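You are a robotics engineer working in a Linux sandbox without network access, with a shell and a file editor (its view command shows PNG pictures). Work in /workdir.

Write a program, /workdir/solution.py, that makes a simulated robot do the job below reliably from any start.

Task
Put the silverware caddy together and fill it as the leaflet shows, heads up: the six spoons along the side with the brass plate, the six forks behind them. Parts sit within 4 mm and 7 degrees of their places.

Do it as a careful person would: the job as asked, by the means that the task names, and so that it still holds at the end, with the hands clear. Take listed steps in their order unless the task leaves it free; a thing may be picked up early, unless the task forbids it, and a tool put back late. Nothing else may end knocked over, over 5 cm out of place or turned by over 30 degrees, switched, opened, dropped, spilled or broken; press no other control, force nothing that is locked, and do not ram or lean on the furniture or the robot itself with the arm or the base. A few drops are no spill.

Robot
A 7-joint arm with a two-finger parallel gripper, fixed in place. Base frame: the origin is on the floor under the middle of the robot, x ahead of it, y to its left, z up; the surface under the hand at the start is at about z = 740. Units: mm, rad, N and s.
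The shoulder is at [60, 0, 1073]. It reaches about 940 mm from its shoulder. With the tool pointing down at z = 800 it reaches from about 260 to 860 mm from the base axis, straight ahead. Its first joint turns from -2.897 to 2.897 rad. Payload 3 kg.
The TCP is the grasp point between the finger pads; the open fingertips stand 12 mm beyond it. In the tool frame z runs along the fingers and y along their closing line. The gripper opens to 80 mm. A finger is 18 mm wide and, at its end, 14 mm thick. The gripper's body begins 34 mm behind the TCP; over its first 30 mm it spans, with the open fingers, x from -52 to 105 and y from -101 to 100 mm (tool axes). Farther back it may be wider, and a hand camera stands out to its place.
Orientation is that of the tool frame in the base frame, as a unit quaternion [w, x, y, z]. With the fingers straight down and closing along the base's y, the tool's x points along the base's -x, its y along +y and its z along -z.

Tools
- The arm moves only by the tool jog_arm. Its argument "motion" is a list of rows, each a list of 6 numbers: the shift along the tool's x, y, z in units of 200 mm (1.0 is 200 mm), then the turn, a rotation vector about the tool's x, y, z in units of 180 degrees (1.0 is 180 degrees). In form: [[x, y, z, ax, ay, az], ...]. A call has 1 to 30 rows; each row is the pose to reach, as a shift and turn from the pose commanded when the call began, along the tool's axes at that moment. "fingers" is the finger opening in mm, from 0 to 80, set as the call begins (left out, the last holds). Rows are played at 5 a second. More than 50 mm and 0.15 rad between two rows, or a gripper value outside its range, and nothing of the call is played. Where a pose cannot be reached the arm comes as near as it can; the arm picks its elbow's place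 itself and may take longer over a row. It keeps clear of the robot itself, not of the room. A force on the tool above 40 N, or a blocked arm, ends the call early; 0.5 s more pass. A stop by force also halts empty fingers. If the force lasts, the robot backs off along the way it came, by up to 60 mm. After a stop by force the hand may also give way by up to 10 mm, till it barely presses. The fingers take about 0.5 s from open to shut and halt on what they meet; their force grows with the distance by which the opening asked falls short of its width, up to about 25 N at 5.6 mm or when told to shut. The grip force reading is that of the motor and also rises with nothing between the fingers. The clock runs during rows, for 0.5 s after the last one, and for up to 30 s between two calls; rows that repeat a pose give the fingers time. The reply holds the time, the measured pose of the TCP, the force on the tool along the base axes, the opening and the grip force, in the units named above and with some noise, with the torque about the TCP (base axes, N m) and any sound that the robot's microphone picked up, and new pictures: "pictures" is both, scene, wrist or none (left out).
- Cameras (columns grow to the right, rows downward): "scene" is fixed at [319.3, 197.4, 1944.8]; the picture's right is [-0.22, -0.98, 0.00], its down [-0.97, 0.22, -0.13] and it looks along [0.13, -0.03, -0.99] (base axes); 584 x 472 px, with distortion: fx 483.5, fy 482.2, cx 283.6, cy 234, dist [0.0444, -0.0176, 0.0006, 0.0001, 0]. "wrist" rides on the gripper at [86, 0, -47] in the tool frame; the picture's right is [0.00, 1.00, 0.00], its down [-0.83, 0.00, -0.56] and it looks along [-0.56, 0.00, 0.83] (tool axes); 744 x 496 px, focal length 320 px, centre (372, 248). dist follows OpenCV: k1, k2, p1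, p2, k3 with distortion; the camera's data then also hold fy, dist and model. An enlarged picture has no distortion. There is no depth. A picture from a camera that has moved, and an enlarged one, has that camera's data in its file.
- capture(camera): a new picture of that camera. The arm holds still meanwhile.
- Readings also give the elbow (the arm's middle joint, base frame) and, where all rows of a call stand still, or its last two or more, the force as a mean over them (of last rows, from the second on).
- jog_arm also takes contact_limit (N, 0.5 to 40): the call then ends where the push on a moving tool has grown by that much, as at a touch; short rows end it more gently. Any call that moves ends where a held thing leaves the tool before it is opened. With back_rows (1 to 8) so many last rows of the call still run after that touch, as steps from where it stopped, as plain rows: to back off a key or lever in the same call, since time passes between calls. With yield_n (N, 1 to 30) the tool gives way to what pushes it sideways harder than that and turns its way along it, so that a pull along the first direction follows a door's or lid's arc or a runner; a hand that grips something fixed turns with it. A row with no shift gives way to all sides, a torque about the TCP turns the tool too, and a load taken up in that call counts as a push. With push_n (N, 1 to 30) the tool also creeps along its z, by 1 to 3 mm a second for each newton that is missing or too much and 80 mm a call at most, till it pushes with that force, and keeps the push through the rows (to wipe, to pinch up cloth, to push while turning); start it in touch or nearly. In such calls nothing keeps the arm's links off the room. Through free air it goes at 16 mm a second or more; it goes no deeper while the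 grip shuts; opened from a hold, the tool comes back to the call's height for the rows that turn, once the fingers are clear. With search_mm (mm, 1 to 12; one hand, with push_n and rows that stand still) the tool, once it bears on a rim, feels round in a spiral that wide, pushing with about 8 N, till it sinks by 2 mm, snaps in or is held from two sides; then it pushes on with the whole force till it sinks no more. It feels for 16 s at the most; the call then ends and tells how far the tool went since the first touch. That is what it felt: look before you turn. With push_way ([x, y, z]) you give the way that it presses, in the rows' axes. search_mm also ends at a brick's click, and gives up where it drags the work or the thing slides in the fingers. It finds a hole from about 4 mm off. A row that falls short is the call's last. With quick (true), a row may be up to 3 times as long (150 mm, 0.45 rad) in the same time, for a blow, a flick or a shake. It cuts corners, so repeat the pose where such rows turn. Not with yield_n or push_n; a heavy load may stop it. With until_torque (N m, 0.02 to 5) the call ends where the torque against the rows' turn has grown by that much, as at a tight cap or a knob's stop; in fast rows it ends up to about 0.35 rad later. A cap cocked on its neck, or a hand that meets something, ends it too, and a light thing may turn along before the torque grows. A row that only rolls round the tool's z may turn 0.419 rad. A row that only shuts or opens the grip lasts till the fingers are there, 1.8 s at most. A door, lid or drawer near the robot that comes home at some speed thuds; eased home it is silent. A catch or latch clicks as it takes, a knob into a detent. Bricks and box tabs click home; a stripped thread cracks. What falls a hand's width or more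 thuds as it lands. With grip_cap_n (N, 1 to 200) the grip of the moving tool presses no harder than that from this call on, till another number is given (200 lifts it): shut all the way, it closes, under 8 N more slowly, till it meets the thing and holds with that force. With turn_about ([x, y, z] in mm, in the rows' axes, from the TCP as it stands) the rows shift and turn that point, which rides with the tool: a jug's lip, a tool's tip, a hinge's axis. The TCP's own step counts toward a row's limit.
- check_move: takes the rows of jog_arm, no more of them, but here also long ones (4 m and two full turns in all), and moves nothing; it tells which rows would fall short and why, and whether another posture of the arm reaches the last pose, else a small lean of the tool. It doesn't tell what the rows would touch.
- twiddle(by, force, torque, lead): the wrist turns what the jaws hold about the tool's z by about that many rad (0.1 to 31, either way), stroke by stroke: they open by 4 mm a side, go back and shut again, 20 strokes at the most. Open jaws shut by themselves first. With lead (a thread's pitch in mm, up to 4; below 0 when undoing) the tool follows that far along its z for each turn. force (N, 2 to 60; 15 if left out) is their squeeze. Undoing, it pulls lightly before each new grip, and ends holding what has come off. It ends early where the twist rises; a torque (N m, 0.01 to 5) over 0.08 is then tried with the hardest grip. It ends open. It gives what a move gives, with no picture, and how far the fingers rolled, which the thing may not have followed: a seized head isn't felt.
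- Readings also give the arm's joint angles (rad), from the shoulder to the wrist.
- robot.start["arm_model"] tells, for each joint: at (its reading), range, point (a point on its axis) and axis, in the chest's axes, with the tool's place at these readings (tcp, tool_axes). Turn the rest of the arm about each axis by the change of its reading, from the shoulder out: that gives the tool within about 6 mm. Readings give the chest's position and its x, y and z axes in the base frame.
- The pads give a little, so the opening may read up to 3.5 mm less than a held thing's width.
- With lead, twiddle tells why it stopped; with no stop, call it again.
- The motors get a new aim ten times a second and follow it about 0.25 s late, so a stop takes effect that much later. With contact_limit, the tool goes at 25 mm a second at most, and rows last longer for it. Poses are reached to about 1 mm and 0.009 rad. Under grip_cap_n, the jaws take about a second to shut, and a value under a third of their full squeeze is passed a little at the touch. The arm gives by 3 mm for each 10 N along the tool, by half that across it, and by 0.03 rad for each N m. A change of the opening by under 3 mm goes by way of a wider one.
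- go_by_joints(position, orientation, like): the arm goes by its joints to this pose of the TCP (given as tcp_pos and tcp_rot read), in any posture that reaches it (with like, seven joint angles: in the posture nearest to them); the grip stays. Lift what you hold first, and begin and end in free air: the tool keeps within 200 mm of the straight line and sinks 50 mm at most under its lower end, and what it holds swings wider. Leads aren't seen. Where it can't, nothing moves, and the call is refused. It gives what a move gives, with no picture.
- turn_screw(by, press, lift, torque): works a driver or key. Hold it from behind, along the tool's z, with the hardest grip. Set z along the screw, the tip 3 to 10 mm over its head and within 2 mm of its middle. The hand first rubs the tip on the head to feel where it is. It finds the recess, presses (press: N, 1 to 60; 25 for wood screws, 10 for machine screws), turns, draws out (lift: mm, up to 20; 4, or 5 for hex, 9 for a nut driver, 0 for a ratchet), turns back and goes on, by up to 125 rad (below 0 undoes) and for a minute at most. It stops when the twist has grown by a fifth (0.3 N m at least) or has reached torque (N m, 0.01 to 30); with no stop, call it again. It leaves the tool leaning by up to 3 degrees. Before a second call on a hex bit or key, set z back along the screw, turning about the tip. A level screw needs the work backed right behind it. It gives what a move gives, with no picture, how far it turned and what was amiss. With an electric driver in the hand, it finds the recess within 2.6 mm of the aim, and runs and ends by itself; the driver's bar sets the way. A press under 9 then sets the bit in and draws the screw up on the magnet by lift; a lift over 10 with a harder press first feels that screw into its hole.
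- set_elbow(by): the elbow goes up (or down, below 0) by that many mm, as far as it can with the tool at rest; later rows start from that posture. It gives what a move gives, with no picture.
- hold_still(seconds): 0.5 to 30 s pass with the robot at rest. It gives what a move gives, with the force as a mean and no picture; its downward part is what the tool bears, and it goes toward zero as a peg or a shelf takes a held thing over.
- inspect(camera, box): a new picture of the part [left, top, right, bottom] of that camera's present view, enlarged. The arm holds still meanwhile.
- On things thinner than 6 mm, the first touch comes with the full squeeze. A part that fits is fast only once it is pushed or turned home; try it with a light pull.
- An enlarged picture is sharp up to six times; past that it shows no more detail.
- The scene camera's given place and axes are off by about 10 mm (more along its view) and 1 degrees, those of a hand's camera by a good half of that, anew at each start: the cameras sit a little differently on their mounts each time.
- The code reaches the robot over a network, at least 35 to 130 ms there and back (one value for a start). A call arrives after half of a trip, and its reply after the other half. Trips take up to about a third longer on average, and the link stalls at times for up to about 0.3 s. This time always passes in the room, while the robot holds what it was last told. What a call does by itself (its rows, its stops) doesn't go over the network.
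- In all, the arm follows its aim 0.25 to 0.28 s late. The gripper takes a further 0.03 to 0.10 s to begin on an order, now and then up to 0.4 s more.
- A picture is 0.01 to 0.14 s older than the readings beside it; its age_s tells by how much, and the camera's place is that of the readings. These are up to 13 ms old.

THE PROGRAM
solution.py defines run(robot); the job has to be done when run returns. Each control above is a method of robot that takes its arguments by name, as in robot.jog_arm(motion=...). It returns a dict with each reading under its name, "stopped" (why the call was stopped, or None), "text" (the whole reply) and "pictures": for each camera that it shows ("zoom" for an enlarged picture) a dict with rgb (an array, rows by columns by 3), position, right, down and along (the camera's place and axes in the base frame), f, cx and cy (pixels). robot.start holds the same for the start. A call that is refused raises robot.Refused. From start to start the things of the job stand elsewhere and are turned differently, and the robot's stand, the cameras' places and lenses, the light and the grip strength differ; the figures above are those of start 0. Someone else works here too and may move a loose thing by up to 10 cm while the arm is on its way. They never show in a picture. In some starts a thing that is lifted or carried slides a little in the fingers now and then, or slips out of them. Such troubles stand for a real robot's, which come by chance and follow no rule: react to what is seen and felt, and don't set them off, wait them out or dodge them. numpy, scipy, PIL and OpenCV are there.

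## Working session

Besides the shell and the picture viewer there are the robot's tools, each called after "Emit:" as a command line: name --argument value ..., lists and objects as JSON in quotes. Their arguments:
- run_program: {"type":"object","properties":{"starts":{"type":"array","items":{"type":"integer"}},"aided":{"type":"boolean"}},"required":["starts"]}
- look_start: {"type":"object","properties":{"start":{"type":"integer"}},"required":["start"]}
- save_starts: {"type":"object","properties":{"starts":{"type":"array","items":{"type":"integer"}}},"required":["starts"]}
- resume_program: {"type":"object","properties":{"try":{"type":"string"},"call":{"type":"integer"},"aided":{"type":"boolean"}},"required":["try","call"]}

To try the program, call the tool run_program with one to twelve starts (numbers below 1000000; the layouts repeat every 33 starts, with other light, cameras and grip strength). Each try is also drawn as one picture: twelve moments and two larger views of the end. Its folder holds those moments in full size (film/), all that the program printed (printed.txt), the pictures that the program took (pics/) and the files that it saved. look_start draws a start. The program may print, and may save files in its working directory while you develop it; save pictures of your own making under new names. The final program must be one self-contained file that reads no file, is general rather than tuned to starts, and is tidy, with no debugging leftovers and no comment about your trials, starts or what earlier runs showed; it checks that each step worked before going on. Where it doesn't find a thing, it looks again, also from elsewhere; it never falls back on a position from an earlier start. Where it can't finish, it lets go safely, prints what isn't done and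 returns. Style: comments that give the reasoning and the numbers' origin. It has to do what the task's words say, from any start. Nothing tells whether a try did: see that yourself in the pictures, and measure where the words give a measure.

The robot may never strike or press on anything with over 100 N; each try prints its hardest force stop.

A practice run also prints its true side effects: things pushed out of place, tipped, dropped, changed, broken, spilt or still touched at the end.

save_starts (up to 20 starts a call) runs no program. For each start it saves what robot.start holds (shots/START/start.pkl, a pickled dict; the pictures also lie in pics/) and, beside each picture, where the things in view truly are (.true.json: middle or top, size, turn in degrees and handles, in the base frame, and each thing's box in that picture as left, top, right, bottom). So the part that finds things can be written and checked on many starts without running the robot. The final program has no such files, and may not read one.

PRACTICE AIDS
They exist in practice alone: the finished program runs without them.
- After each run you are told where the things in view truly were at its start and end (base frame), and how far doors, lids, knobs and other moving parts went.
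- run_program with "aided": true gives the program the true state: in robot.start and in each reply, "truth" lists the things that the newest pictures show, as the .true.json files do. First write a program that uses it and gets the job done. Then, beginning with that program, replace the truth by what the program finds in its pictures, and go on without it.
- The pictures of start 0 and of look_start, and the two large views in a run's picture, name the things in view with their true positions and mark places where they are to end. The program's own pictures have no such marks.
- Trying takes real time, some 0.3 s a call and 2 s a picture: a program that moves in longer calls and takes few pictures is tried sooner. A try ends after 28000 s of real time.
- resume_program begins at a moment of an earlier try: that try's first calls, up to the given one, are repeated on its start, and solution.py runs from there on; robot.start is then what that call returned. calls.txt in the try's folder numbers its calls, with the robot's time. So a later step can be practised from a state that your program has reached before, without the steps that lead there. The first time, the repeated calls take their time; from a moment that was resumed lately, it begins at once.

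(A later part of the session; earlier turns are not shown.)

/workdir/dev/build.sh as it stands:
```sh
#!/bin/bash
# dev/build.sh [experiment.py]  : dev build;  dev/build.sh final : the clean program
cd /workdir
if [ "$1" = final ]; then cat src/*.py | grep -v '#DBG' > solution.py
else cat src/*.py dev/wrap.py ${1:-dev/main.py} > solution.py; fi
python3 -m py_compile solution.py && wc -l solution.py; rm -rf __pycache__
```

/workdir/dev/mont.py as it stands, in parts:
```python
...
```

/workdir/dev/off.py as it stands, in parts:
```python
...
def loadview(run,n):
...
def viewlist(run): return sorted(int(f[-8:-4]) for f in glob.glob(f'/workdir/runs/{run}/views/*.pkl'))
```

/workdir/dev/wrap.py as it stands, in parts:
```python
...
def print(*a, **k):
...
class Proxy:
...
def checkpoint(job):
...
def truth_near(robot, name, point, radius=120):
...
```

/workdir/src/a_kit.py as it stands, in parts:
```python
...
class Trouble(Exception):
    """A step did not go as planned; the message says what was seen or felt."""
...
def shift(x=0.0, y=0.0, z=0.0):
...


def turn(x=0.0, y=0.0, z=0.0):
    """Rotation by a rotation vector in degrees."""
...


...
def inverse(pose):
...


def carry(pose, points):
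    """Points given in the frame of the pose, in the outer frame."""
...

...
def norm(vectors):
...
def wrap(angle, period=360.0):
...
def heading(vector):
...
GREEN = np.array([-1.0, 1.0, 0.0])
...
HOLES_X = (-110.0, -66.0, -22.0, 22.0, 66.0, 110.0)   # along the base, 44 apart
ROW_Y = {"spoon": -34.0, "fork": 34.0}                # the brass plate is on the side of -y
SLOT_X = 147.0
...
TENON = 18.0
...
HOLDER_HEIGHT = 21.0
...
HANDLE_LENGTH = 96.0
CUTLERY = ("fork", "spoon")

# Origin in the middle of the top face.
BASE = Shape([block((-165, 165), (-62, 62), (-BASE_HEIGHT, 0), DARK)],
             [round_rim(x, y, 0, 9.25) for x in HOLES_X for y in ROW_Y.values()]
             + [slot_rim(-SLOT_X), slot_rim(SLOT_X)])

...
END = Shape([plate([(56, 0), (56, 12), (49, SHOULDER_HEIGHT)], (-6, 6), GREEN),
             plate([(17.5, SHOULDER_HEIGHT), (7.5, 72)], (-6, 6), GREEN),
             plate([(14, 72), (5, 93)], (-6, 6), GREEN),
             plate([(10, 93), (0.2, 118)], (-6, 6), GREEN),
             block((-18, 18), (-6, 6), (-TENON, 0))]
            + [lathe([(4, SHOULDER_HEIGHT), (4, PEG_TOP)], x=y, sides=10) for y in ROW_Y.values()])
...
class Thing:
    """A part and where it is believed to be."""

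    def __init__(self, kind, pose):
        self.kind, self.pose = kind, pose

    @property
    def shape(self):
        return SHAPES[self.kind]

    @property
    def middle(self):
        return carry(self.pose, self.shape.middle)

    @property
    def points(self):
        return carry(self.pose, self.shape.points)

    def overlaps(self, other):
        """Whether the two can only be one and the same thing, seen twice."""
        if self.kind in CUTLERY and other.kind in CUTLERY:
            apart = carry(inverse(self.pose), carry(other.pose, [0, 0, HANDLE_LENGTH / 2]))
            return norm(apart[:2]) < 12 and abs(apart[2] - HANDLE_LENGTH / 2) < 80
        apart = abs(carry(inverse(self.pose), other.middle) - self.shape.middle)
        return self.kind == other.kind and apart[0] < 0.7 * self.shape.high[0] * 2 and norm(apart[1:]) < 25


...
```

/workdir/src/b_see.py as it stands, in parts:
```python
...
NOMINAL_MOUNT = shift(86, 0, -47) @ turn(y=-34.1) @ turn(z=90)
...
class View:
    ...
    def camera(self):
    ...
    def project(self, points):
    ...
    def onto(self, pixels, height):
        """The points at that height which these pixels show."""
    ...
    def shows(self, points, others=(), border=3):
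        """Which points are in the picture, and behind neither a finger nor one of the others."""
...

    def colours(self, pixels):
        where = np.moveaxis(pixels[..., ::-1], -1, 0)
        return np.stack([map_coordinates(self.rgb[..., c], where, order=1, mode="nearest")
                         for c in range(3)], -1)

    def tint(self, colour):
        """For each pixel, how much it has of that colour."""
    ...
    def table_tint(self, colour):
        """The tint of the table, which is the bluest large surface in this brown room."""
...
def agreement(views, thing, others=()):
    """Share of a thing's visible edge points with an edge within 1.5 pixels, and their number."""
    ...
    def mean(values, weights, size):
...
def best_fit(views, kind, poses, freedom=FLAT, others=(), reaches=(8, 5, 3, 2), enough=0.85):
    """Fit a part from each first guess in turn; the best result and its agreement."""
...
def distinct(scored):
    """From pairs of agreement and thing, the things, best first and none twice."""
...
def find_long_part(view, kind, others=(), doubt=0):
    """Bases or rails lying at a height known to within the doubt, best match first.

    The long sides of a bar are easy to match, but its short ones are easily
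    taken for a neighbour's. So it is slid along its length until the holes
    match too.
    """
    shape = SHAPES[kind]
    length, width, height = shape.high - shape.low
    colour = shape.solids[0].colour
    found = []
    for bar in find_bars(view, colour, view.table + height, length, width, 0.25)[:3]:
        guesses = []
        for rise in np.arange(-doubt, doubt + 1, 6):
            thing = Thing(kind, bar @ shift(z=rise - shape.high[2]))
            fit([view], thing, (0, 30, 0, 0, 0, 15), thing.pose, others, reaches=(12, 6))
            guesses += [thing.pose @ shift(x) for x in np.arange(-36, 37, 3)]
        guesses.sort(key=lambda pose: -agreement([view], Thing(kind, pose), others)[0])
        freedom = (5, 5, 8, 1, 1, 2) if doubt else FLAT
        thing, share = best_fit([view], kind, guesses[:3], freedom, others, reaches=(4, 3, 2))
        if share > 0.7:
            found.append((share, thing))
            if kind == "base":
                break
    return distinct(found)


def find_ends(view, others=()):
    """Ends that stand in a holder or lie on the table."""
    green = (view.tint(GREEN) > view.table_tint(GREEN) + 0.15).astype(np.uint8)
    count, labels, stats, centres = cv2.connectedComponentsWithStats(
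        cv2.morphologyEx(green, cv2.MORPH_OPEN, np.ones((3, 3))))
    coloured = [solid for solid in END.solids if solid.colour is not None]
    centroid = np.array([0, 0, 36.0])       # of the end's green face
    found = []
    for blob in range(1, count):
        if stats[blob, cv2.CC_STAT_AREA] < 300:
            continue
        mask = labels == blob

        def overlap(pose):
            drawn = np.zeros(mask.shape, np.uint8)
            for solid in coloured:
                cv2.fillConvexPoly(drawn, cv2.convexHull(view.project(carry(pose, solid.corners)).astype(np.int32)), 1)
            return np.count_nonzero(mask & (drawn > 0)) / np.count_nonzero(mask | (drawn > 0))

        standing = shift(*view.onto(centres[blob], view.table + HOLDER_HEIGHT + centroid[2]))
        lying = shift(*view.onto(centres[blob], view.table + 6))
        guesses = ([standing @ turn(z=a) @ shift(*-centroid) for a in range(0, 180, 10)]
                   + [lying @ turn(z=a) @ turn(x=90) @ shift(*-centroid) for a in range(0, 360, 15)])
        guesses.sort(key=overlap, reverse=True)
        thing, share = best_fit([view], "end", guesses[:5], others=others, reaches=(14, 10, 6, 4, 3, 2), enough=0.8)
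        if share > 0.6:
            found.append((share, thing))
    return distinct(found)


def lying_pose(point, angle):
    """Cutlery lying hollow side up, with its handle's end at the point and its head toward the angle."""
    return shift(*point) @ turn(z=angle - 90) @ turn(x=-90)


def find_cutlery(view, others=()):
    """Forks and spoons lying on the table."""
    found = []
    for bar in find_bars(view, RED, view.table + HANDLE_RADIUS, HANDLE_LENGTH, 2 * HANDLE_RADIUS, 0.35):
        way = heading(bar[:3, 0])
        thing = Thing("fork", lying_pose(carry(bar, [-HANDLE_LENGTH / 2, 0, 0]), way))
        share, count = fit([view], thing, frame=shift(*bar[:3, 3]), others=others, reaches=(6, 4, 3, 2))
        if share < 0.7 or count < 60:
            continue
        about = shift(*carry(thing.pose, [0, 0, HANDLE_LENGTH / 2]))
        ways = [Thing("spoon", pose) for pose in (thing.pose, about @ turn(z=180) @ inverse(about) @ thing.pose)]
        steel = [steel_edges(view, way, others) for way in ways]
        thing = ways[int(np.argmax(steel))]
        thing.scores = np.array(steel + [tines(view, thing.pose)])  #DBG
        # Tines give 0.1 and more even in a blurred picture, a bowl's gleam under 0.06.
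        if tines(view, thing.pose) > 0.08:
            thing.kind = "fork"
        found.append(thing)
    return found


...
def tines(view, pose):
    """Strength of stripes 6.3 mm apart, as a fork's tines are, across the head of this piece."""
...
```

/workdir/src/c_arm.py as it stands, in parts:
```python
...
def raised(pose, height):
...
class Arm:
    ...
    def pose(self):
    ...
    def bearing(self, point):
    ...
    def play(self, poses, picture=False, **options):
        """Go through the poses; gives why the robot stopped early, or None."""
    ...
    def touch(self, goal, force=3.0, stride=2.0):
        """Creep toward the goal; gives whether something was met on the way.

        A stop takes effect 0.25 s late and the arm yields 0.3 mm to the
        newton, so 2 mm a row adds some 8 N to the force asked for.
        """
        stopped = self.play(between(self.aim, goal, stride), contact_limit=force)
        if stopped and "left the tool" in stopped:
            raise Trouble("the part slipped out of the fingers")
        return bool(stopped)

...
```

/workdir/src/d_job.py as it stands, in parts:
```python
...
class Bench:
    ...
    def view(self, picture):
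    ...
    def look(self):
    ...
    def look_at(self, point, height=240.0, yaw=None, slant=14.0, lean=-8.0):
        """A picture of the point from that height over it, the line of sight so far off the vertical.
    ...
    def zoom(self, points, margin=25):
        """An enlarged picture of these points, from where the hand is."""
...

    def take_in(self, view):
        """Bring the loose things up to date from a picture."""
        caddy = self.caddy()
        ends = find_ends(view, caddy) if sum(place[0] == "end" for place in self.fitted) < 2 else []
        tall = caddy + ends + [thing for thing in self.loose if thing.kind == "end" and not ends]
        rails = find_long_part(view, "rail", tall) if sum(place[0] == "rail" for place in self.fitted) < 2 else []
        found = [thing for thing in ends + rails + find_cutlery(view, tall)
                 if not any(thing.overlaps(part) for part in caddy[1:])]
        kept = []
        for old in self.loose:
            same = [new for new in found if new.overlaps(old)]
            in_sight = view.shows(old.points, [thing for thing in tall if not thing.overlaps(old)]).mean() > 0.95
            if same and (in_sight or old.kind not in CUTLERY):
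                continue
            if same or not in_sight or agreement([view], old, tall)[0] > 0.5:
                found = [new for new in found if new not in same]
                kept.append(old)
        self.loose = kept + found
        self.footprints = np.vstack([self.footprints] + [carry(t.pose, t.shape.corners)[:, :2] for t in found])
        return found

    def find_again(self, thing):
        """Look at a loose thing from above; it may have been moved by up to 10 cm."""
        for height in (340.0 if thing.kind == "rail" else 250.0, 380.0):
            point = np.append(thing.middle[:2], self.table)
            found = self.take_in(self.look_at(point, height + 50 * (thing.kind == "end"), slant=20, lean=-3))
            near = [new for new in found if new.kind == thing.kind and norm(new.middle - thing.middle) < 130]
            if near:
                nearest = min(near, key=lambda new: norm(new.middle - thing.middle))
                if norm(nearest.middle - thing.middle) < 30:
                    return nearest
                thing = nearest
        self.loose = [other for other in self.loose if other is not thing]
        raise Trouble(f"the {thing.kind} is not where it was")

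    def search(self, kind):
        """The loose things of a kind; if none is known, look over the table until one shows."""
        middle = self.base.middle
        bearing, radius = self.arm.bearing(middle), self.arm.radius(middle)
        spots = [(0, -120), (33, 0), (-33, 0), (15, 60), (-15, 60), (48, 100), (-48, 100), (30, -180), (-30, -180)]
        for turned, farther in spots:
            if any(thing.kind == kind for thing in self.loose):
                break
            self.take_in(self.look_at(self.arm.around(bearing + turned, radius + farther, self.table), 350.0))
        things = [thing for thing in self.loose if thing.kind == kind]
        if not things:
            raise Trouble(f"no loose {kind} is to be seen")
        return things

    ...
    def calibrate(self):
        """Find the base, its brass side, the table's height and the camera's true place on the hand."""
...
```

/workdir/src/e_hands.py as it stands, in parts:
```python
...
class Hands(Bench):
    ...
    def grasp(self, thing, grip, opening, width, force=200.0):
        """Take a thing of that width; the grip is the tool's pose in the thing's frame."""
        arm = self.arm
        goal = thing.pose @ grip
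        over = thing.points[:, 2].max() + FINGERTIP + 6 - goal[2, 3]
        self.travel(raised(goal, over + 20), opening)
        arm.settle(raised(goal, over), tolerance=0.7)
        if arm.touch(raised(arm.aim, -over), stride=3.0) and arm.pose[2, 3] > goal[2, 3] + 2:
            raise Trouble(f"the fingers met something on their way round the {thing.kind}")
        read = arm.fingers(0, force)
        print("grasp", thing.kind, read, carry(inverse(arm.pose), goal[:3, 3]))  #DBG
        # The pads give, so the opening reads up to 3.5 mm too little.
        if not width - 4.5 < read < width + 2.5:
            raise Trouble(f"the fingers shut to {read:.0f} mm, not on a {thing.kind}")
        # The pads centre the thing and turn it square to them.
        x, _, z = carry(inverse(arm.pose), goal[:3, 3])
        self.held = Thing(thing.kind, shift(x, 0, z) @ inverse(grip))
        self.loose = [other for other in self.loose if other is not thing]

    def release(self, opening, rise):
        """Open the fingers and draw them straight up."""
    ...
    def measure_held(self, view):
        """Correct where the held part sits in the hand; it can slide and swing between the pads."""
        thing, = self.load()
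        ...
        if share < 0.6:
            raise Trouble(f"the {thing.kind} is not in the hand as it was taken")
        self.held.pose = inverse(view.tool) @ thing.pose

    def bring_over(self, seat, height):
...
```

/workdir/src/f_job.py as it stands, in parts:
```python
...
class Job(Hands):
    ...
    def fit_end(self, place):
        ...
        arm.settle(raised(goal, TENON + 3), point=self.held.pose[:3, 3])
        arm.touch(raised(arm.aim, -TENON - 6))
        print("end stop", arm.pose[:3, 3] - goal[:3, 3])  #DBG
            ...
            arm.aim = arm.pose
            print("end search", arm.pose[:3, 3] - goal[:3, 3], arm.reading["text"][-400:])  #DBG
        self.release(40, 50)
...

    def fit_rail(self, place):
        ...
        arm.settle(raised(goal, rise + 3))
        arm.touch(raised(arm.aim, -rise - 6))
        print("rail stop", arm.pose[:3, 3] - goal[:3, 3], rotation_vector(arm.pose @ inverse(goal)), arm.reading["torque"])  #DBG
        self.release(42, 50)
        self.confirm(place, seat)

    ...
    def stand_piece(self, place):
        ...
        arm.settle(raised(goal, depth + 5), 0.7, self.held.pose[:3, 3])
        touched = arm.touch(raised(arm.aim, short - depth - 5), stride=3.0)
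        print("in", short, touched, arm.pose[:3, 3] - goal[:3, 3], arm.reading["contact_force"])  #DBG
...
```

```bash
cd /workdir && python3 - <<'EOF'
p='/workdir/src/a_kit.py'; s=open(p).read()
s=s.replace('''    """A part and where it is believed to be."""

    def __init__(self, kind, pose):
        self.kind, self.pose = kind, pose
''','''    """A part, where it is believed to be, and from what distance it was measured (inf: only glimpsed)."""

    def __init__(self, kind, pose):
        self.kind, self.pose, self.distance = kind, pose, np.inf
''')
open(p,'w').write(s)
p='/workdir/src/b_see.py'; s=open(p).read()
s=s.replace('''    def colours(self, pixels):''','''    def distance(self, thing, others=()):
        """How far off a thing is, as the plain camera would have to be; inf if part of it is hidden."""
        if self.shows(thing.points, others).mean() < 0.9:
            return np.inf
        return norm(thing.middle - self.camera[:3, 3]) * 320 / self.focal

    def colours(self, pixels):''')
a=s.index('def find_ends('); b=s.index('def lying_pose(')
s=s[:a]+'''def find_ends(view, others=()):
    """Ends that stand in a holder or lie on the table.

    From straight above an end is a thin strip that gives its place only roughly.
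    """
    green = (view.tint(GREEN) > view.table_tint(GREEN) + 0.13).astype(np.uint8)
    green = cv2.morphologyEx(green, cv2.MORPH_OPEN, np.ones((3, 3)))
    for other in others:
        if other.kind == "end":
            green[cv2.dilate(silhouette(view, other.pose), np.ones((7, 7))) > 0] = 0
    # Seen from above, the pegs cut the strip in three.
    count, labels, stats, centres = cv2.connectedComponentsWithStats(
        cv2.morphologyEx(green, cv2.MORPH_CLOSE, np.ones((11, 11))))
    centroid = np.array([0, 0, 36.0])       # of the end's green face
    found = []
    for blob in np.flatnonzero(stats[:, cv2.CC_STAT_AREA] > 300)[1:]:
        mask = labels == blob

        def overlap(pose):
            drawn = silhouette(view, pose) > 0
            return np.count_nonzero(mask & drawn) / np.count_nonzero(mask | drawn)

        standing = shift(*view.onto(centres[blob], view.table + HOLDER_HEIGHT + centroid[2]))
        lying = shift(*view.onto(centres[blob], view.table + 6))
        guesses = ([standing @ turn(z=a) @ shift(*-centroid) for a in range(0, 180, 10)]
                   + [lying @ turn(z=a) @ turn(x=90) @ shift(*-centroid) for a in range(0, 360, 15)])
        guesses.sort(key=overlap, reverse=True)
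        if overlap(guesses[0]) < 0.35:
            continue
        thing, share = best_fit([view], "end", guesses[:5], others=others, reaches=(14, 10, 6, 4, 3, 2), enough=0.8)
        thing.scores = np.array([share, overlap(guesses[0]), overlap(thing.pose)])  #DBG
        if share > 0.7 and overlap(thing.pose) > 0.6:
            thing.distance = view.distance(thing, others)
        else:
            thing.pose = guesses[0]
        found.append((share, thing))
    return distinct(found)


def silhouette(view, pose):
    """The pixels that the green body of an end at this pose covers."""
    drawn = np.zeros(view.rgb.shape[:2], np.uint8)
    for solid in END.solids:
        if solid.colour is not None:
            pixels = np.clip(view.project(carry(pose, solid.corners)), -5000, 5000)
            cv2.fillConvexPoly(drawn, cv2.convexHull(pixels.round().astype(np.int32)), 1)
    return drawn


'''+s[b:]
s=s.replace('''        if share > 0.7:
            found.append((share, thing))
            if kind == "base":''','''        if share > 0.7:
            thing.distance = view.distance(thing, others)
            found.append((share, thing))
            if kind == "base":''')
s=s.replace('''        # Tines give 0.1 and more even in a blurred picture, a bowl's gleam under 0.06.
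        if tines(view, thing.pose) > 0.08:
            thing.kind = "fork"
''','''        thing.distance = view.distance(thing, others)
        # From 250 mm, tines give over 0.12 and a bowl's gleam under 0.06; both fade with distance.
        if tines(view, thing.pose) > 18 / min(thing.distance, 450):
            thing.kind = "fork"
''')
open(p,'w').write(s)
EOF
cat > dev/t5.py <<'EOF'
exec(open('/workdir/dev/off.py').read())
def truths(v):
    t=v.truth or []; return t['things'] if isinstance(t,dict) else t
for run in sys.argv[1:]:
    for v in [loadview(run,n) for n in viewlist(run)]:
        if np.allclose(v.mount,NOMINAL_MOUNT) or v.load: continue
        T=[x for x in truths(v) if 'end' in x['name'].split() and x['centre'][2]<816]
        cad=[t for t in v.things if t.kind=='base' or (t.kind in('end','rail') and t.pose[2,3]>765)]
        out=[]
        for t in find_ends(v,cad):
            x=min(T,key=lambda x:norm(t.middle-x['centre'])) if T else dict(centre=[0,0,0],yaw=0)
            out.append('%s y%.0f d%.0f %s'%((t.middle-x['centre']).round(0),wrap(heading(t.pose[:3,0])-x['yaw'],180),t.distance,t.scores))
        if T or out: print(run,v.n,len(T),' | '.join(out))
EOF
time python3 dev/t5.py 010_start0 010_start6 010_start11 009_start2
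```

```text
010_start0 10 2 [-0.  0. -2.] y-1 d284 [0.92 0.72 0.74] | [10. 27. -2.] y-1 dinf [0.81 0.47 0.48]
010_start0 11 2 [ 1.  0. -2.] y-1 d254 [0.93 0.71 0.8 ] | [-2. -1. -2.] y-0 d280 [0.92 0.7  0.91]
010_start0 28 1 [148. 225.  -2.] y-79 d297 [0.76 0.72 0.82]
010_start0 29 1 [ 3. -0. -2.] y0 dinf [0.69 0.8  0.86]
010_start0 48 0 [636. -20. 811.] y0 dinf [0.88 0.5  0.51]
010_start6 11 2 [ 4. -3. -2.] y6 dinf [0.53 0.46 0.25]
010_start6 12 2 
010_start6 13 2 
010_start6 14 2 
010_start6 15 2 
010_start6 16 2 
010_start6 17 2 
010_start6 18 2 [-2.  7. -2.] y6 dinf [0.76 0.47 0.48] | [15.  7. -2.] y-1 dinf [0.33 0.41 0.44]
010_start6 19 2 [ 1.  3. -2.] y-4 dinf [0.62 0.75 0.77] | [-3. 12. -2.] y-1 dinf [0.6  0.71 0.81]
010_start6 33 1 [ 37. 169.  -2.] y89 dinf [0.74 0.48 0.42] | [ 5. -4. -2.] y-1 dinf [0.67 0.52 0.54]
010_start6 34 1 
010_start6 35 1 
010_start6 36 1 
010_start6 37 1 
010_start6 38 1 
010_start6 39 1 
010_start6 40 1 
010_start6 41 1 [14.  8. -2.] y9 dinf [0.3  0.41 0.45]
010_start6 42 1 [-1.  4. -2.] y-0 dinf [0.74 0.54 0.72]
010_start11 7 2 [-1. -4. -2.] y-1 dinf [0.87 0.9  0.9 ] | [-2. -3. -2.] y0 dinf [0.81 0.68 0.68]
010_start11 12 2 [ 4.  2. -2.] y-2 dinf [0.81 0.51 0.55] | [-6.  9. -2.] y-1 dinf [0.77 0.4  0.42]
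010_start11 13 2 [ 0.  0. -2.] y-0 d254 [0.7  0.78 0.83] | [-6. 19. -2.] y-1 dinf [0.43 0.56 0.51]
010_start11 30 1 [328.  -7.  -2.] y-60 d300 [0.9  0.73 0.84]
010_start11 31 1 [ 0.  0. -2.] y-1 d255 [0.84 0.76 0.84]
010_start11 44 0 [333. 501. 812.] y60 dinf [0.93 0.5  0.52]
009_start2 12 2 [ 3.  9. -2.] y-12 dinf [0.75 0.39 0.37] | [ 7. -4. -2.] y3 dinf [0.68 0.49 0.52]
009_start2 13 2 [-0.  0. -2.] y-1 d254 [0.81 0.77 0.85] | [ 7. 22. -2.] y-2 dinf [0.71 0.58 0.33]
009_start2 15 2 [ 3.  1. -2.] y3 dinf [0.68 0.78 0.89]
009_start2 16 2 [ 1. -0. -2.] y1 d301 [0.8  0.71 0.86]
009_start2 18 2 [ 1. -0. -2.] y1 d207 [0.77 0.71 0.89]
009_start2 19 2 
009_start2 21 2 
009_start2 22 2 [ 2. -1. -2.] y0 dinf [0.8  0.65 0.93]
009_start2 24 2 
009_start2 25 2 
009_start2 27 2 
009_start2 28 2 
009_start2 30 2 
009_start2 31 2 
009_start2 33 2 
real	0m13.636s
user	0m12.844s
sys	0m0.991s
```

```bash
cd /workdir && python3 - <<'EOF'
p='/workdir/src/d_job.py'; s=open(p).read()
a=s.index('    def take_in('); b=s.index('    def search(')
s=s[:a]+'''    def take_in(self, view):
        """Bring the loose things up to date from a picture; gives those that it shows whole."""
        caddy = self.caddy()
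        ends = find_ends(view, caddy) if self.missing("end") else []
        tall = caddy + ends
        rails = find_long_part(view, "rail", tall) if self.missing("rail") else []
        found = [thing for thing in ends + rails + find_cutlery(view, tall)
                 if not any(thing.overlaps(part) for part in caddy[1:])]
        kept = []
        for old in self.loose:
            twins = [new for new in found if new.overlaps(old)]
            others = [thing for thing in tall if not thing.overlaps(old)]
            in_sight = view.distance(old, others) < np.inf
            gone = in_sight and agreement([view], old, others)[0] < 0.4
            # A measure from nearer stands for as long as it matches the picture.
            if not gone and all(new.distance > 1.3 * old.distance for new in twins):
                found = [new for new in found if new not in twins]
                kept.append(old)
        self.loose = kept + found
        whole = [thing for thing in found if thing.distance < np.inf]
        self.footprints = np.vstack([self.footprints] + [carry(t.pose, t.shape.corners)[:, :2] for t in whole])
        return whole

    def missing(self, kind):
        """How many parts of a kind the caddy still lacks."""
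        return sum(place[0] == kind and place not in self.fitted for place in PLACES)

    def find_again(self, thing):
        """Measure a loose thing afresh; it may have been moved by up to 10 cm."""
        def alike(other):
            return other.kind == thing.kind or {other.kind, thing.kind} == set(CUTLERY)

        for farther in (0, 0, 100, 0):
            point, yaw = thing.middle, self.arm.bearing(thing.middle)
            thing.distance = np.inf
            if thing.kind == "end" and thing.pose[2, 2] > 0.5:
                # A standing end is seen best from its flat side.
                yaw += wrap(heading(thing.pose[:3, 1]) - yaw, 180)
                view = self.look_at(point, 200.0 + farther, yaw, 36, 12)
            else:
                view = self.look_at(point, (340.0 if thing.kind == "rail" else 230.0) + farther, yaw, 20, -3)
            whole = self.take_in(view)
            near = [other for other in self.loose if alike(other) and norm(other.middle - point) < 130]
            if near:
                thing = min(near, key=lambda other: norm(other.middle - point))
                if thing in whole and norm(thing.middle - point) < 40:
                    return thing
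        self.loose = [other for other in self.loose if other is not thing]
        raise Trouble(f"the {thing.kind} is not where it was")

'''+s[b:]
open(p,'w').write(s)
p='/workdir/src/a_kit.py'; s=open(p).read()
s=s.replace('''CUTLERY = ("fork", "spoon")
''','''CUTLERY = ("fork", "spoon")

# Each part's kind, x and y on the base, in the order of the leaflet.
PLACES = ([("end", x, 0.0) for x in (-SLOT_X, SLOT_X)] + [("rail", 0.0, ROW_Y[kind]) for kind in CUTLERY]
          + [(kind, x, ROW_Y[kind]) for kind in CUTLERY for x in HOLES_X])
''')
open(p,'w').write(s)
p='/workdir/src/f_job.py'; s=open(p).read()
s=s.replace("arm.touch(raised(arm.aim, -TENON - 6))","arm.touch(raised(goal, -5), 7.0)").replace("arm.touch(raised(arm.aim, -rise - 6))","arm.touch(raised(goal, -5), 7.0)")
s=s.replace('''        self.release(42, 50)
''','''        if arm.pose[2, 3] > goal[2, 3] + 2:
            arm.play([arm.aim] * 5, push_n=8.0, search_mm=3.0)
            arm.aim = arm.pose
            print("rail search", arm.pose[:3, 3] - goal[:3, 3], arm.reading.get("the tool went since the first touch"))  #DBG
        self.release(42, 50)
''').replace('arm.reading["text"][-400:]','arm.reading.get("the tool went since the first touch")')
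s=s.replace("touched = arm.touch(raised(arm.aim, short - depth - 5), stride=3.0)","touched = arm.touch(raised(goal, short), stride=3.0)")
open(p,'w').write(s)
p='/workdir/src/e_hands.py'; s=open(p).read()
s=s.replace("arm.touch(raised(arm.aim, -over), stride=3.0)","arm.touch(goal, stride=3.0)")
s=s.replace('''        self.held.pose = inverse(view.tool) @ thing.pose
''','''        if thing.kind != "end":
            self.held.pose = inverse(view.tool) @ thing.pose
''')
open(p,'w').write(s)
p='/workdir/src/c_arm.py'; s=open(p).read()
s=s.replace('''            raise Trouble("the part slipped out of the fingers")
''','''            raise Trouble("the part slipped out of the fingers")
''')
open(p,'w').write(s)
EOF
cat > dev/e3.py <<'EOF'
def run(robot):
    robot=Proxy(robot); b=Job(robot)
    try:
        b.calibrate(); checkpoint(b)
        for p in PLACES[:2]: b.fit_end(p); checkpoint(b)
        e=b.caddy()[1]; yaw=heading(b.base.pose[:3,0])
        b.look_at(e.middle,150.,yaw,55,25); b.zoom(e.points,5)
        b.look_at(e.middle,130.,yaw+90,45,15); b.zoom(e.points,5)
        for p in PLACES[2:4]: b.fit_rail(p); checkpoint(b)
        for p in PLACES[4:7]+PLACES[10:13]:
            b.stand_piece(p); b.look()
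            t=b.caddy()[-1]; b.look_at(carry(t.pose,[0,0,160]),130.,yaw+90,12,-10)
            print('truth',truth_near(robot,p[0],t.middle,30),t.middle); checkpoint(b)
    except Exception: print(traceback.format_exc())
EOF
dev/build.sh dev/e3.py
```

```text
1418 solution.py
```

Emit:
run_program --starts '[0,33]' --aided true

```text
start 0: the program ran to its end; ended at 141 s after 55 calls; force stops 0; side effects: caddy rail1 is still touched; picture: runs/012_start0/film.png
truly, at the start (base frame, mm): slate caddy base middle [610.0, 129.0, 753.0], turned -89.0 degrees; pine tree end middle [462.0, 239.0, 813.0], turned -109.0 degrees; pine tree end middle [461.0, 51.0, 813.0], turned -100.0 degrees; caddy rail middle [597.0, 332.0, 746.0], turned 0.0 degrees; caddy rail middle [576.0, -80.0, 746.0], turned 2.0 degrees; bistro fork middle [540.0, 383.0, 747.0], turned -91.0 degrees; bistro fork middle [541.0, 435.0, 747.0], turned -89.0 degrees; bistro fork middle [547.0, 478.0, 747.0], turned -90.0 degrees; bistro fork middle [535.0, 520.0, 747.0], turned -92.0 degrees; bistro fork middle [526.0, 569.0, 747.0], turned -89.0 degrees; bistro fork middle [662.0, 651.0, 747.0], turned -84.0 degrees; bistro spoon middle [532.0, -151.0, 747.0], turned -92.0 degrees; bistro spoon middle [538.0, -193.0, 747.0], turned -89.0 degrees; bistro spoon middle [544.0, -242.0, 747.0], turned -90.0 degrees; bistro spoon middle [526.0, -291.0, 747.0], turned -90.0 degrees; bistro spoon middle [538.0, -334.0, 747.0], turned -89.0 degrees
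truly, at the end (base frame, mm): slate caddy base middle [610.0, 129.0, 753.0], turned -89.0 degrees; pine tree end middle [609.0, 275.0, 818.0], turned -179.0 degrees; pine tree end middle [613.0, -19.0, 818.0], turned -180.0 degrees; caddy rail middle [645.0, 129.0, 860.0], turned 90.0 degrees; caddy rail middle [576.0, -80.0, 746.0], turned 2.0 degrees; bistro fork middle [540.0, 383.0, 747.0], turned -91.0 degrees; bistro fork middle [541.0, 435.0, 747.0], turned -89.0 degrees; bistro fork middle [547.0, 478.0, 747.0], turned -90.0 degrees; bistro fork middle [535.0, 520.0, 747.0], turned -92.0 degrees; bistro fork middle [526.0, 569.0, 747.0], turned -89.0 degrees; bistro fork middle [662.0, 651.0, 747.0], turned -84.0 degrees; bistro spoon middle [532.0, -151.0, 747.0], turned -92.0 degrees; bistro spoon middle [538.0, -193.0, 747.0], turned -89.0 degrees; bistro spoon middle [544.0, -242.0, 747.0], turned -90.0 degrees; bistro spoon middle [526.0, -291.0, 747.0], turned -90.0 degrees; bistro spoon middle [538.0, -334.0, 747.0], turned -89.0 degrees

start 33: the program ran to its end; ended at 259 s after 101 calls; force stops 0; side effects: none; picture: runs/012_start33/film.png
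truly, at the start (base frame, mm): slate caddy base middle [610.0, 129.0, 753.0], turned -89.0 degrees; pine tree end middle [462.0, 239.0, 813.0], turned -109.0 degrees; pine tree end middle [461.0, 51.0, 813.0], turned -100.0 degrees; caddy rail middle [597.0, 332.0, 746.0], turned 0.0 degrees; caddy rail middle [576.0, -80.0, 746.0], turned 2.0 degrees; bistro fork middle [540.0, 383.0, 747.0], turned -91.0 degrees; bistro fork middle [541.0, 435.0, 747.0], turned -89.0 degrees; bistro fork middle [547.0, 478.0, 747.0], turned -90.0 degrees; bistro fork middle [535.0, 520.0, 747.0], turned -92.0 degrees; bistro fork middle [526.0, 569.0, 747.0], turned -89.0 degrees; bistro fork middle [662.0, 651.0, 747.0], turned -84.0 degrees; bistro spoon middle [532.0, -151.0, 747.0], turned -92.0 degrees; bistro spoon middle [538.0, -193.0, 747.0], turned -89.0 degrees; bistro spoon middle [544.0, -242.0, 747.0], turned -90.0 degrees; bistro spoon middle [526.0, -291.0, 747.0], turned -90.0 degrees; bistro spoon middle [538.0, -334.0, 747.0], turned -89.0 degrees
truly, at the end (base frame, mm): slate caddy base middle [610.0, 129.0, 753.0], turned -89.0 degrees; pine tree end middle [608.0, 276.0, 818.0], turned -179.0 degrees; pine tree end middle [613.0, -18.0, 818.0], turned -179.0 degrees; caddy rail middle [644.0, 129.0, 824.0], turned 91.0 degrees; caddy rail middle [576.0, 127.0, 824.0], turned 91.0 degrees; bistro fork middle [678.0, -71.0, 767.0], turned 74.0 degrees; bistro fork middle [541.0, 435.0, 747.0], turned -89.0 degrees; bistro fork middle [547.0, 478.0, 747.0], turned -90.0 degrees; bistro fork middle [535.0, 520.0, 747.0], turned -92.0 degrees; bistro fork middle [526.0, 569.0, 747.0], turned -89.0 degrees; bistro fork middle [662.0, 651.0, 747.0], turned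 -84.0 degrees; bistro spoon middle [532.0, -151.0, 747.0], turned -92.0 degrees; bistro spoon middle [538.0, -193.0, 747.0], turned -89.0 degrees; bistro spoon middle [544.0, -242.0, 747.0], turned -90.0 degrees; bistro spoon middle [526.0, -291.0, 747.0], turned -90.0 degrees; bistro spoon middle [538.0, -334.0, 747.0], turned -89.0 degrees
```

```bash
cd /workdir; for s in 0 33; do echo == $s; cut -c1-200 runs/012_start$s/out.txt | grep -v checkpoint; done
```

```text
== 0
[5 21s] calib 0.95 0.91 [610.27 128.58 766.  ] 90.87
[5 21s] brass [np.float64(0.994411826133728), np.float64(0.08681035041809082)]
[8 30s] table 0.2
[11 40s] choose 4.87 [ 0.  0. 90.] 40.53 -25.81
[15 53s] grasp end 11.9 [-0.23  0.26  0.8 ]
[17 58s] held 1.0 64 [-2.85 -0.13 -0.45] [ 0.02  1.65 -0.01]
[17 58s] track 0.99 422 [ 0.24 -0.41  0.  ] -0.02
[21 64s] end stop [-0.1  -0.15 -0.2 ]
[24 70s] confirm ('end', -147.0, 0.0) 0.79 118 [ 1.48  1.06 -5.62] [-0.14  1.44  0.61]
[25 73s] choose 4.86 [ 0.  0. 90.] 72.3 2.81
[31 87s] grasp end 11.6 [-0.4  -0.72  0.5 ]
[33 93s] held 1.0 64 [-2.71 -0.13 -0.46] [-0.04  1.56  0.03]
[33 93s] track 0.96 435 [0.99 0.18 0.  ] -0.44
[38 100s] end stop [ 0.36 -0.05 -0.5 ]
[41 105s] confirm ('end', 147.0, 0.0) 0.92 65 [ 0.55  0.02 -1.38] [-0.04  0.3  -0.03]
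[48 119s] choose 2.99 [-88.    0.   13.5] -36.45 86.46
[53 133s] grasp rail 28.8 [-0.3   0.68 -0.7 ]
[55 141s] held 0.9 182 [ 0.5  -0.06  0.34] [ 0.03 -0.38 -0.12]
[55 141s] track 0.55 150 [-1.54 -1.26  0.  ] 0.66
[55 141s] Traceback (most recent call last):
  File "solution.py", line 1413, in run
                          ~~~~~~~~~~^^^
  File "solution.py", line 1243, in fit_rail
    goal = self.bring_over(seat, rise + 20)
  File "solution.py", line 1173, in bring_over
    self.track_base(view)
    ~~~~~~~~~~~~~~~^^^^^^
  File "solution.py", line 1108, in track_base
    raise Trouble("the base is not where it was")
<run_path>.Trouble: the base is not where it was

== 33
[5 21s] calib 0.96 0.91 [610.26 128.31 766.  ] 91.08
[5 21s] brass [np.float64(1.1080493927001953), np.float64(0.17535364627838135)]
[8 29s] table 0.5
[11 39s] choose 4.87 [ 0.  0. 90.] 40.4 -25.59
[16 54s] grasp end 11.2 [ 0.22 -0.52 -0.6 ]
[18 59s] held 0.97 62 [-2.15 -0.51  2.61] [ 0.11  0.95 -0.03]
[18 59s] track 0.99 359 [ 0.4  -0.42  0.  ] -0.21
[24 66s] end stop [ 0.17 -0.28 14.7 ]
[25 69s] end search [-0.33  0.72 -0.4 ] [-0.5, 0.7, -14.8]
[28 74s] confirm ('end', -147.0, 0.0) 0.78 118 [ 1.06  1.9  -3.18] [0.52 0.73 0.82]
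[29 78s] choose 4.86 [ 0.  0. 90.] 72.39 2.86
[34 93s] grasp end 11.4 [ 0.26  0.37 -0.1 ]
[36 98s] held 0.98 62 [-1.79 -0.45  2.93] [-0.11  0.55  0.09]
[36 98s] track 0.95 398 [-1.09  0.27  0.  ] 0.25
[42 106s] end stop [-0.02  0.51 -0.4 ]
[45 112s] confirm ('end', 147.0, 0.0) 0.81 59 [ 1.51  1.15 -3.13] [0.2  0.66 0.74]
[52 126s] choose 2.99 [-88.    0.   13.5] -36.17 87.15
[56 140s] grasp rail 29.1 [-0.49 -0.06  0.2 ]
[58 148s] held 0.89 134 [ 0.63 -0.62 -0.1 ] [ 0.06 -0.51 -0.07]
[58 148s] track 0.75 138 [0.79 0.04 0.  ] 0.09
[64 156s] rail stop [0.01 0.13 0.11] [ 0.35 -0.21  0.15] [0.21, 0.0, -0.06]
[67 163s] confirm ('rail', 0.0, 34.0) 0.81 380 [-0.19  1.23  0.19] [ 6.63 -0.28  0.24]
[68 165s] choose 3.76 [-55.    0.   13.5] 12.81 83.26
[72 179s] grasp rail 29.6 [0.14 0.2  0.4 ]
[74 186s] held 0.78 130 [ 0.18 -0.55 -0.41] [ 0.04 -0.56 -0.06]
[74 186s] track 0.97 68 [ 0.57 -0.02  0.  ] -0.19
[80 194s] rail stop [-0.45 -0.39  0.11] [ 0.4  -0.03  0.01] [0.05, 0.01, -0.02]
[83 201s] confirm ('rail', 0.0, -34.0) 0.86 402 [-0.29  1.06  0.14] [ 0.51 -0.1   0.07]
[84 205s] way (1, 28) [539.89 382.34 748.  ] False
[89 221s] grasp fork 14.2 [-0.22 -0.07  0.54]
[99 254s] grasp fork 23.4 [-0.09  0.03 -0.4 ]
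[101 259s] Traceback (most recent call last):
  File "solution.py", line 1415, in run
    b.stand_piece(p); b.look()
    ~~~~~~~~~~~~~^^^
  File "solution.py", line 1345, in stand_piece
    print("tight", arm.fingers(0))  #DBG
                   ~~~~~~~~~~~^^^
  File "solution.py", line 845, in fingers
    self.follow([self.aim] * (10 if force < 10 else 3), fingers=float(opening), grip_cap_n=force)
    ~~~~~~~~~~~^^^^^^^^^^^^^^^^^^^^^^^^^^^^^^^^^^^^^^^^^^^^^^^^^^^^^^^^^^^^^^^^^^^^^^^^^^^^^^^^^^
  File "solution.py", line 809, in follow
    raise Trouble(f"the move was {stopped.split(';')[0]}")
<run_path>.Trouble: the move was stopped in row 3: the held thing left the tool
```

```bash
cd /workdir && sed -n '85,101p' runs/012_start33/calls.log | cut -c1-220; ls runs/012_start33/film runs/012_start33/views | tr '\n' ' '; python3 dev/mont.py 2 0.9 $(ls runs/012_start33/film/* | tail -4)
```

```text
85 jog_arm 14 {'fingers': 25.0, 'grip_cap_n': 200.0} -> 215.7 [525.6, 383.1, 793.5] [0.068, 0.01, 0.998, 0.0] F [-0.07, 0.4, -0.34] T [0.03, 0.02, 0.01] w 25.0 0.0  
86 jog_arm 3 {} -> 216.9 [525.7, 382.1, 773.2] [0.068, 0.01, 0.998, 0.0] F [-0.2, -0.5, 0.9] T [-0.03, 0.03, 0.0] w 25.0 0.0  
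87 jog_arm 1 {} -> 217.8 [525.1, 383.1, 773.3] [0.068, 0.009, 0.998, 0.0] F [-0.2, 0.2, 0.4] T [0.0, 0.0, -0.02] w 25.0 0.1  
88 jog_arm 7 {'contact_limit': 3.0} -> 219.8 [524.4, 382.8, 754.5] [0.071, 0.009, 0.997, -0.003] F [0.4, 0.8, 0.2] T [0.0, 0.03, 0.01] w 25.0 0.1  
89 jog_arm 3 {'fingers': 0.0, 'grip_cap_n': 200.0} -> 221.2 [524.6, 382.7, 754.5] [0.073, 0.009, 0.997, -0.002] F [0.09, -0.04, -0.1] T [-0.01, -0.03, -0.02] w 14.2 23.9  
90 jog_arm 3 {} -> 222.5 [524.6, 383.1, 778.8] [0.072, 0.009, 0.997, -0.002] F [-0.9, -0.1, 0.5] T [-0.02, 0.0, -0.01] w 14.2 23.8  
91 jog_arm 25 {} -> 232.2 [713.4, -85.5, 778.8] [0.05, 0.707, 0.703, -0.05] F [0.43, -0.19, -1.08] T [0.0, 0.04, -0.01] w 14.2 23.8  
92 jog_arm 9 {'contact_limit': 3.0} -> 235.0 [714.2, -85.2, 754.7] [0.05, 0.707, 0.703, -0.05] F [-0.5, -0.1, 0.7] T [-0.03, 0.02, -0.01] w 14.2 23.9 stopped in row 9: the force on the tool changed by as much as was aske
93 jog_arm 3 {'fingers': 27.0, 'grip_cap_n': 200.0} -> 236.4 [715.1, -84.9, 754.3] [0.05, 0.71, 0.7, -0.05] F [0.04, 0.07, 0.05] T [0.0, -0.02, 0.02] w 27.1 0.3  
94 jog_arm 3 {} -> 237.8 [714.6, -84.4, 784.7] [0.05, 0.71, 0.7, -0.05] F [-0.1, 0.0, -1.0] T [-0.01, 0.02, 0.01] w 27.1 0.0  
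95 jog_arm 19 {'fingers': 80.0, 'grip_cap_n': 200.0, 'pictures': 'wrist'} -> 242.4 [713.2, -97.7, 929.2] [-0.029, 0.076, 0.997, 0.004] F [-0.19, -0.09, 0.04] T [0.0, 0.01, -0.02] w 80.0 0.2  
96 jog_arm 18 {'fingers': 29.0, 'grip_cap_n': 200.0} -> 247.7 [713.5, -169.7, 792.9] [-0.001, 0.709, 0.705, 0.002] F [0.12, 0.27, -0.45] T [0.0, -0.01, -0.02] w 29.3 0.1  
97 jog_arm 3 {} -> 249.0 [713.5, -170.1, 773.9] [-0.001, 0.709, 0.705, 0.002] F [0.5, 0.7, 0.3] T [0.01, 0.01, -0.03] w 29.3 0.2  
98 jog_arm 7 {'contact_limit': 3.0} -> 251.0 [713.1, -169.7, 753.6] [0.003, 0.71, 0.704, -0.001] F [-0.3, 0.6, -0.8] T [0.01, 0.0, -0.02] w 29.3 0.0  
99 jog_arm 10 {'fingers': 0.0, 'grip_cap_n': 3.0} -> 254.0 [713.2, -169.5, 753.6] [0.003, 0.71, 0.704, -0.001] F [0.0, 0.04, 0.03] T [-0.02, -0.01, -0.02] w 23.4 2.9  
100 jog_arm 17 {} -> 258.1 [714.7, -112.6, 880.6] [-0.17, 0.69, 0.682, 0.173] F [-0.6, -0.2, 0.7] T [0.02, -0.04, -0.01] w 23.6 3.4  
101 jog_arm 3 {'fingers': 0.0, 'grip_cap_n': 200.0} -> 259.1 [714.7, -112.6, 880.6] [-0.17, 0.69, 0.682, 0.173] F [-0.26, 0.07, -0.59] T [0.01, 0.0, 0.02] w 0.1 19.6 stopped in row 3: the held thing left the tool; the co
runs/012_start33/film: 00_0s.png 01_26s.png 02_39s.png 03_59s.png 04_72s.png 05_91s.png 06_106s.png 07_136s.png 08_156s.png 09_186s.png 10_216s.png 11_259s.png  runs/012_start33/views: 0001.pkl 0002.pkl 0003.pkl 0004.pkl 0005.pkl 0010.pkl 0011.pkl 0018.pkl 0028.pkl 0029.pkl 0036.pkl 0045.pkl 0046.pkl 0048.pkl 0049.pkl 0051.pkl 0052.pkl 0058.pkl 0067.pkl 0068.pkl 0074.pkl 0083.pkl 0084.pkl 0095.pkl 
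```

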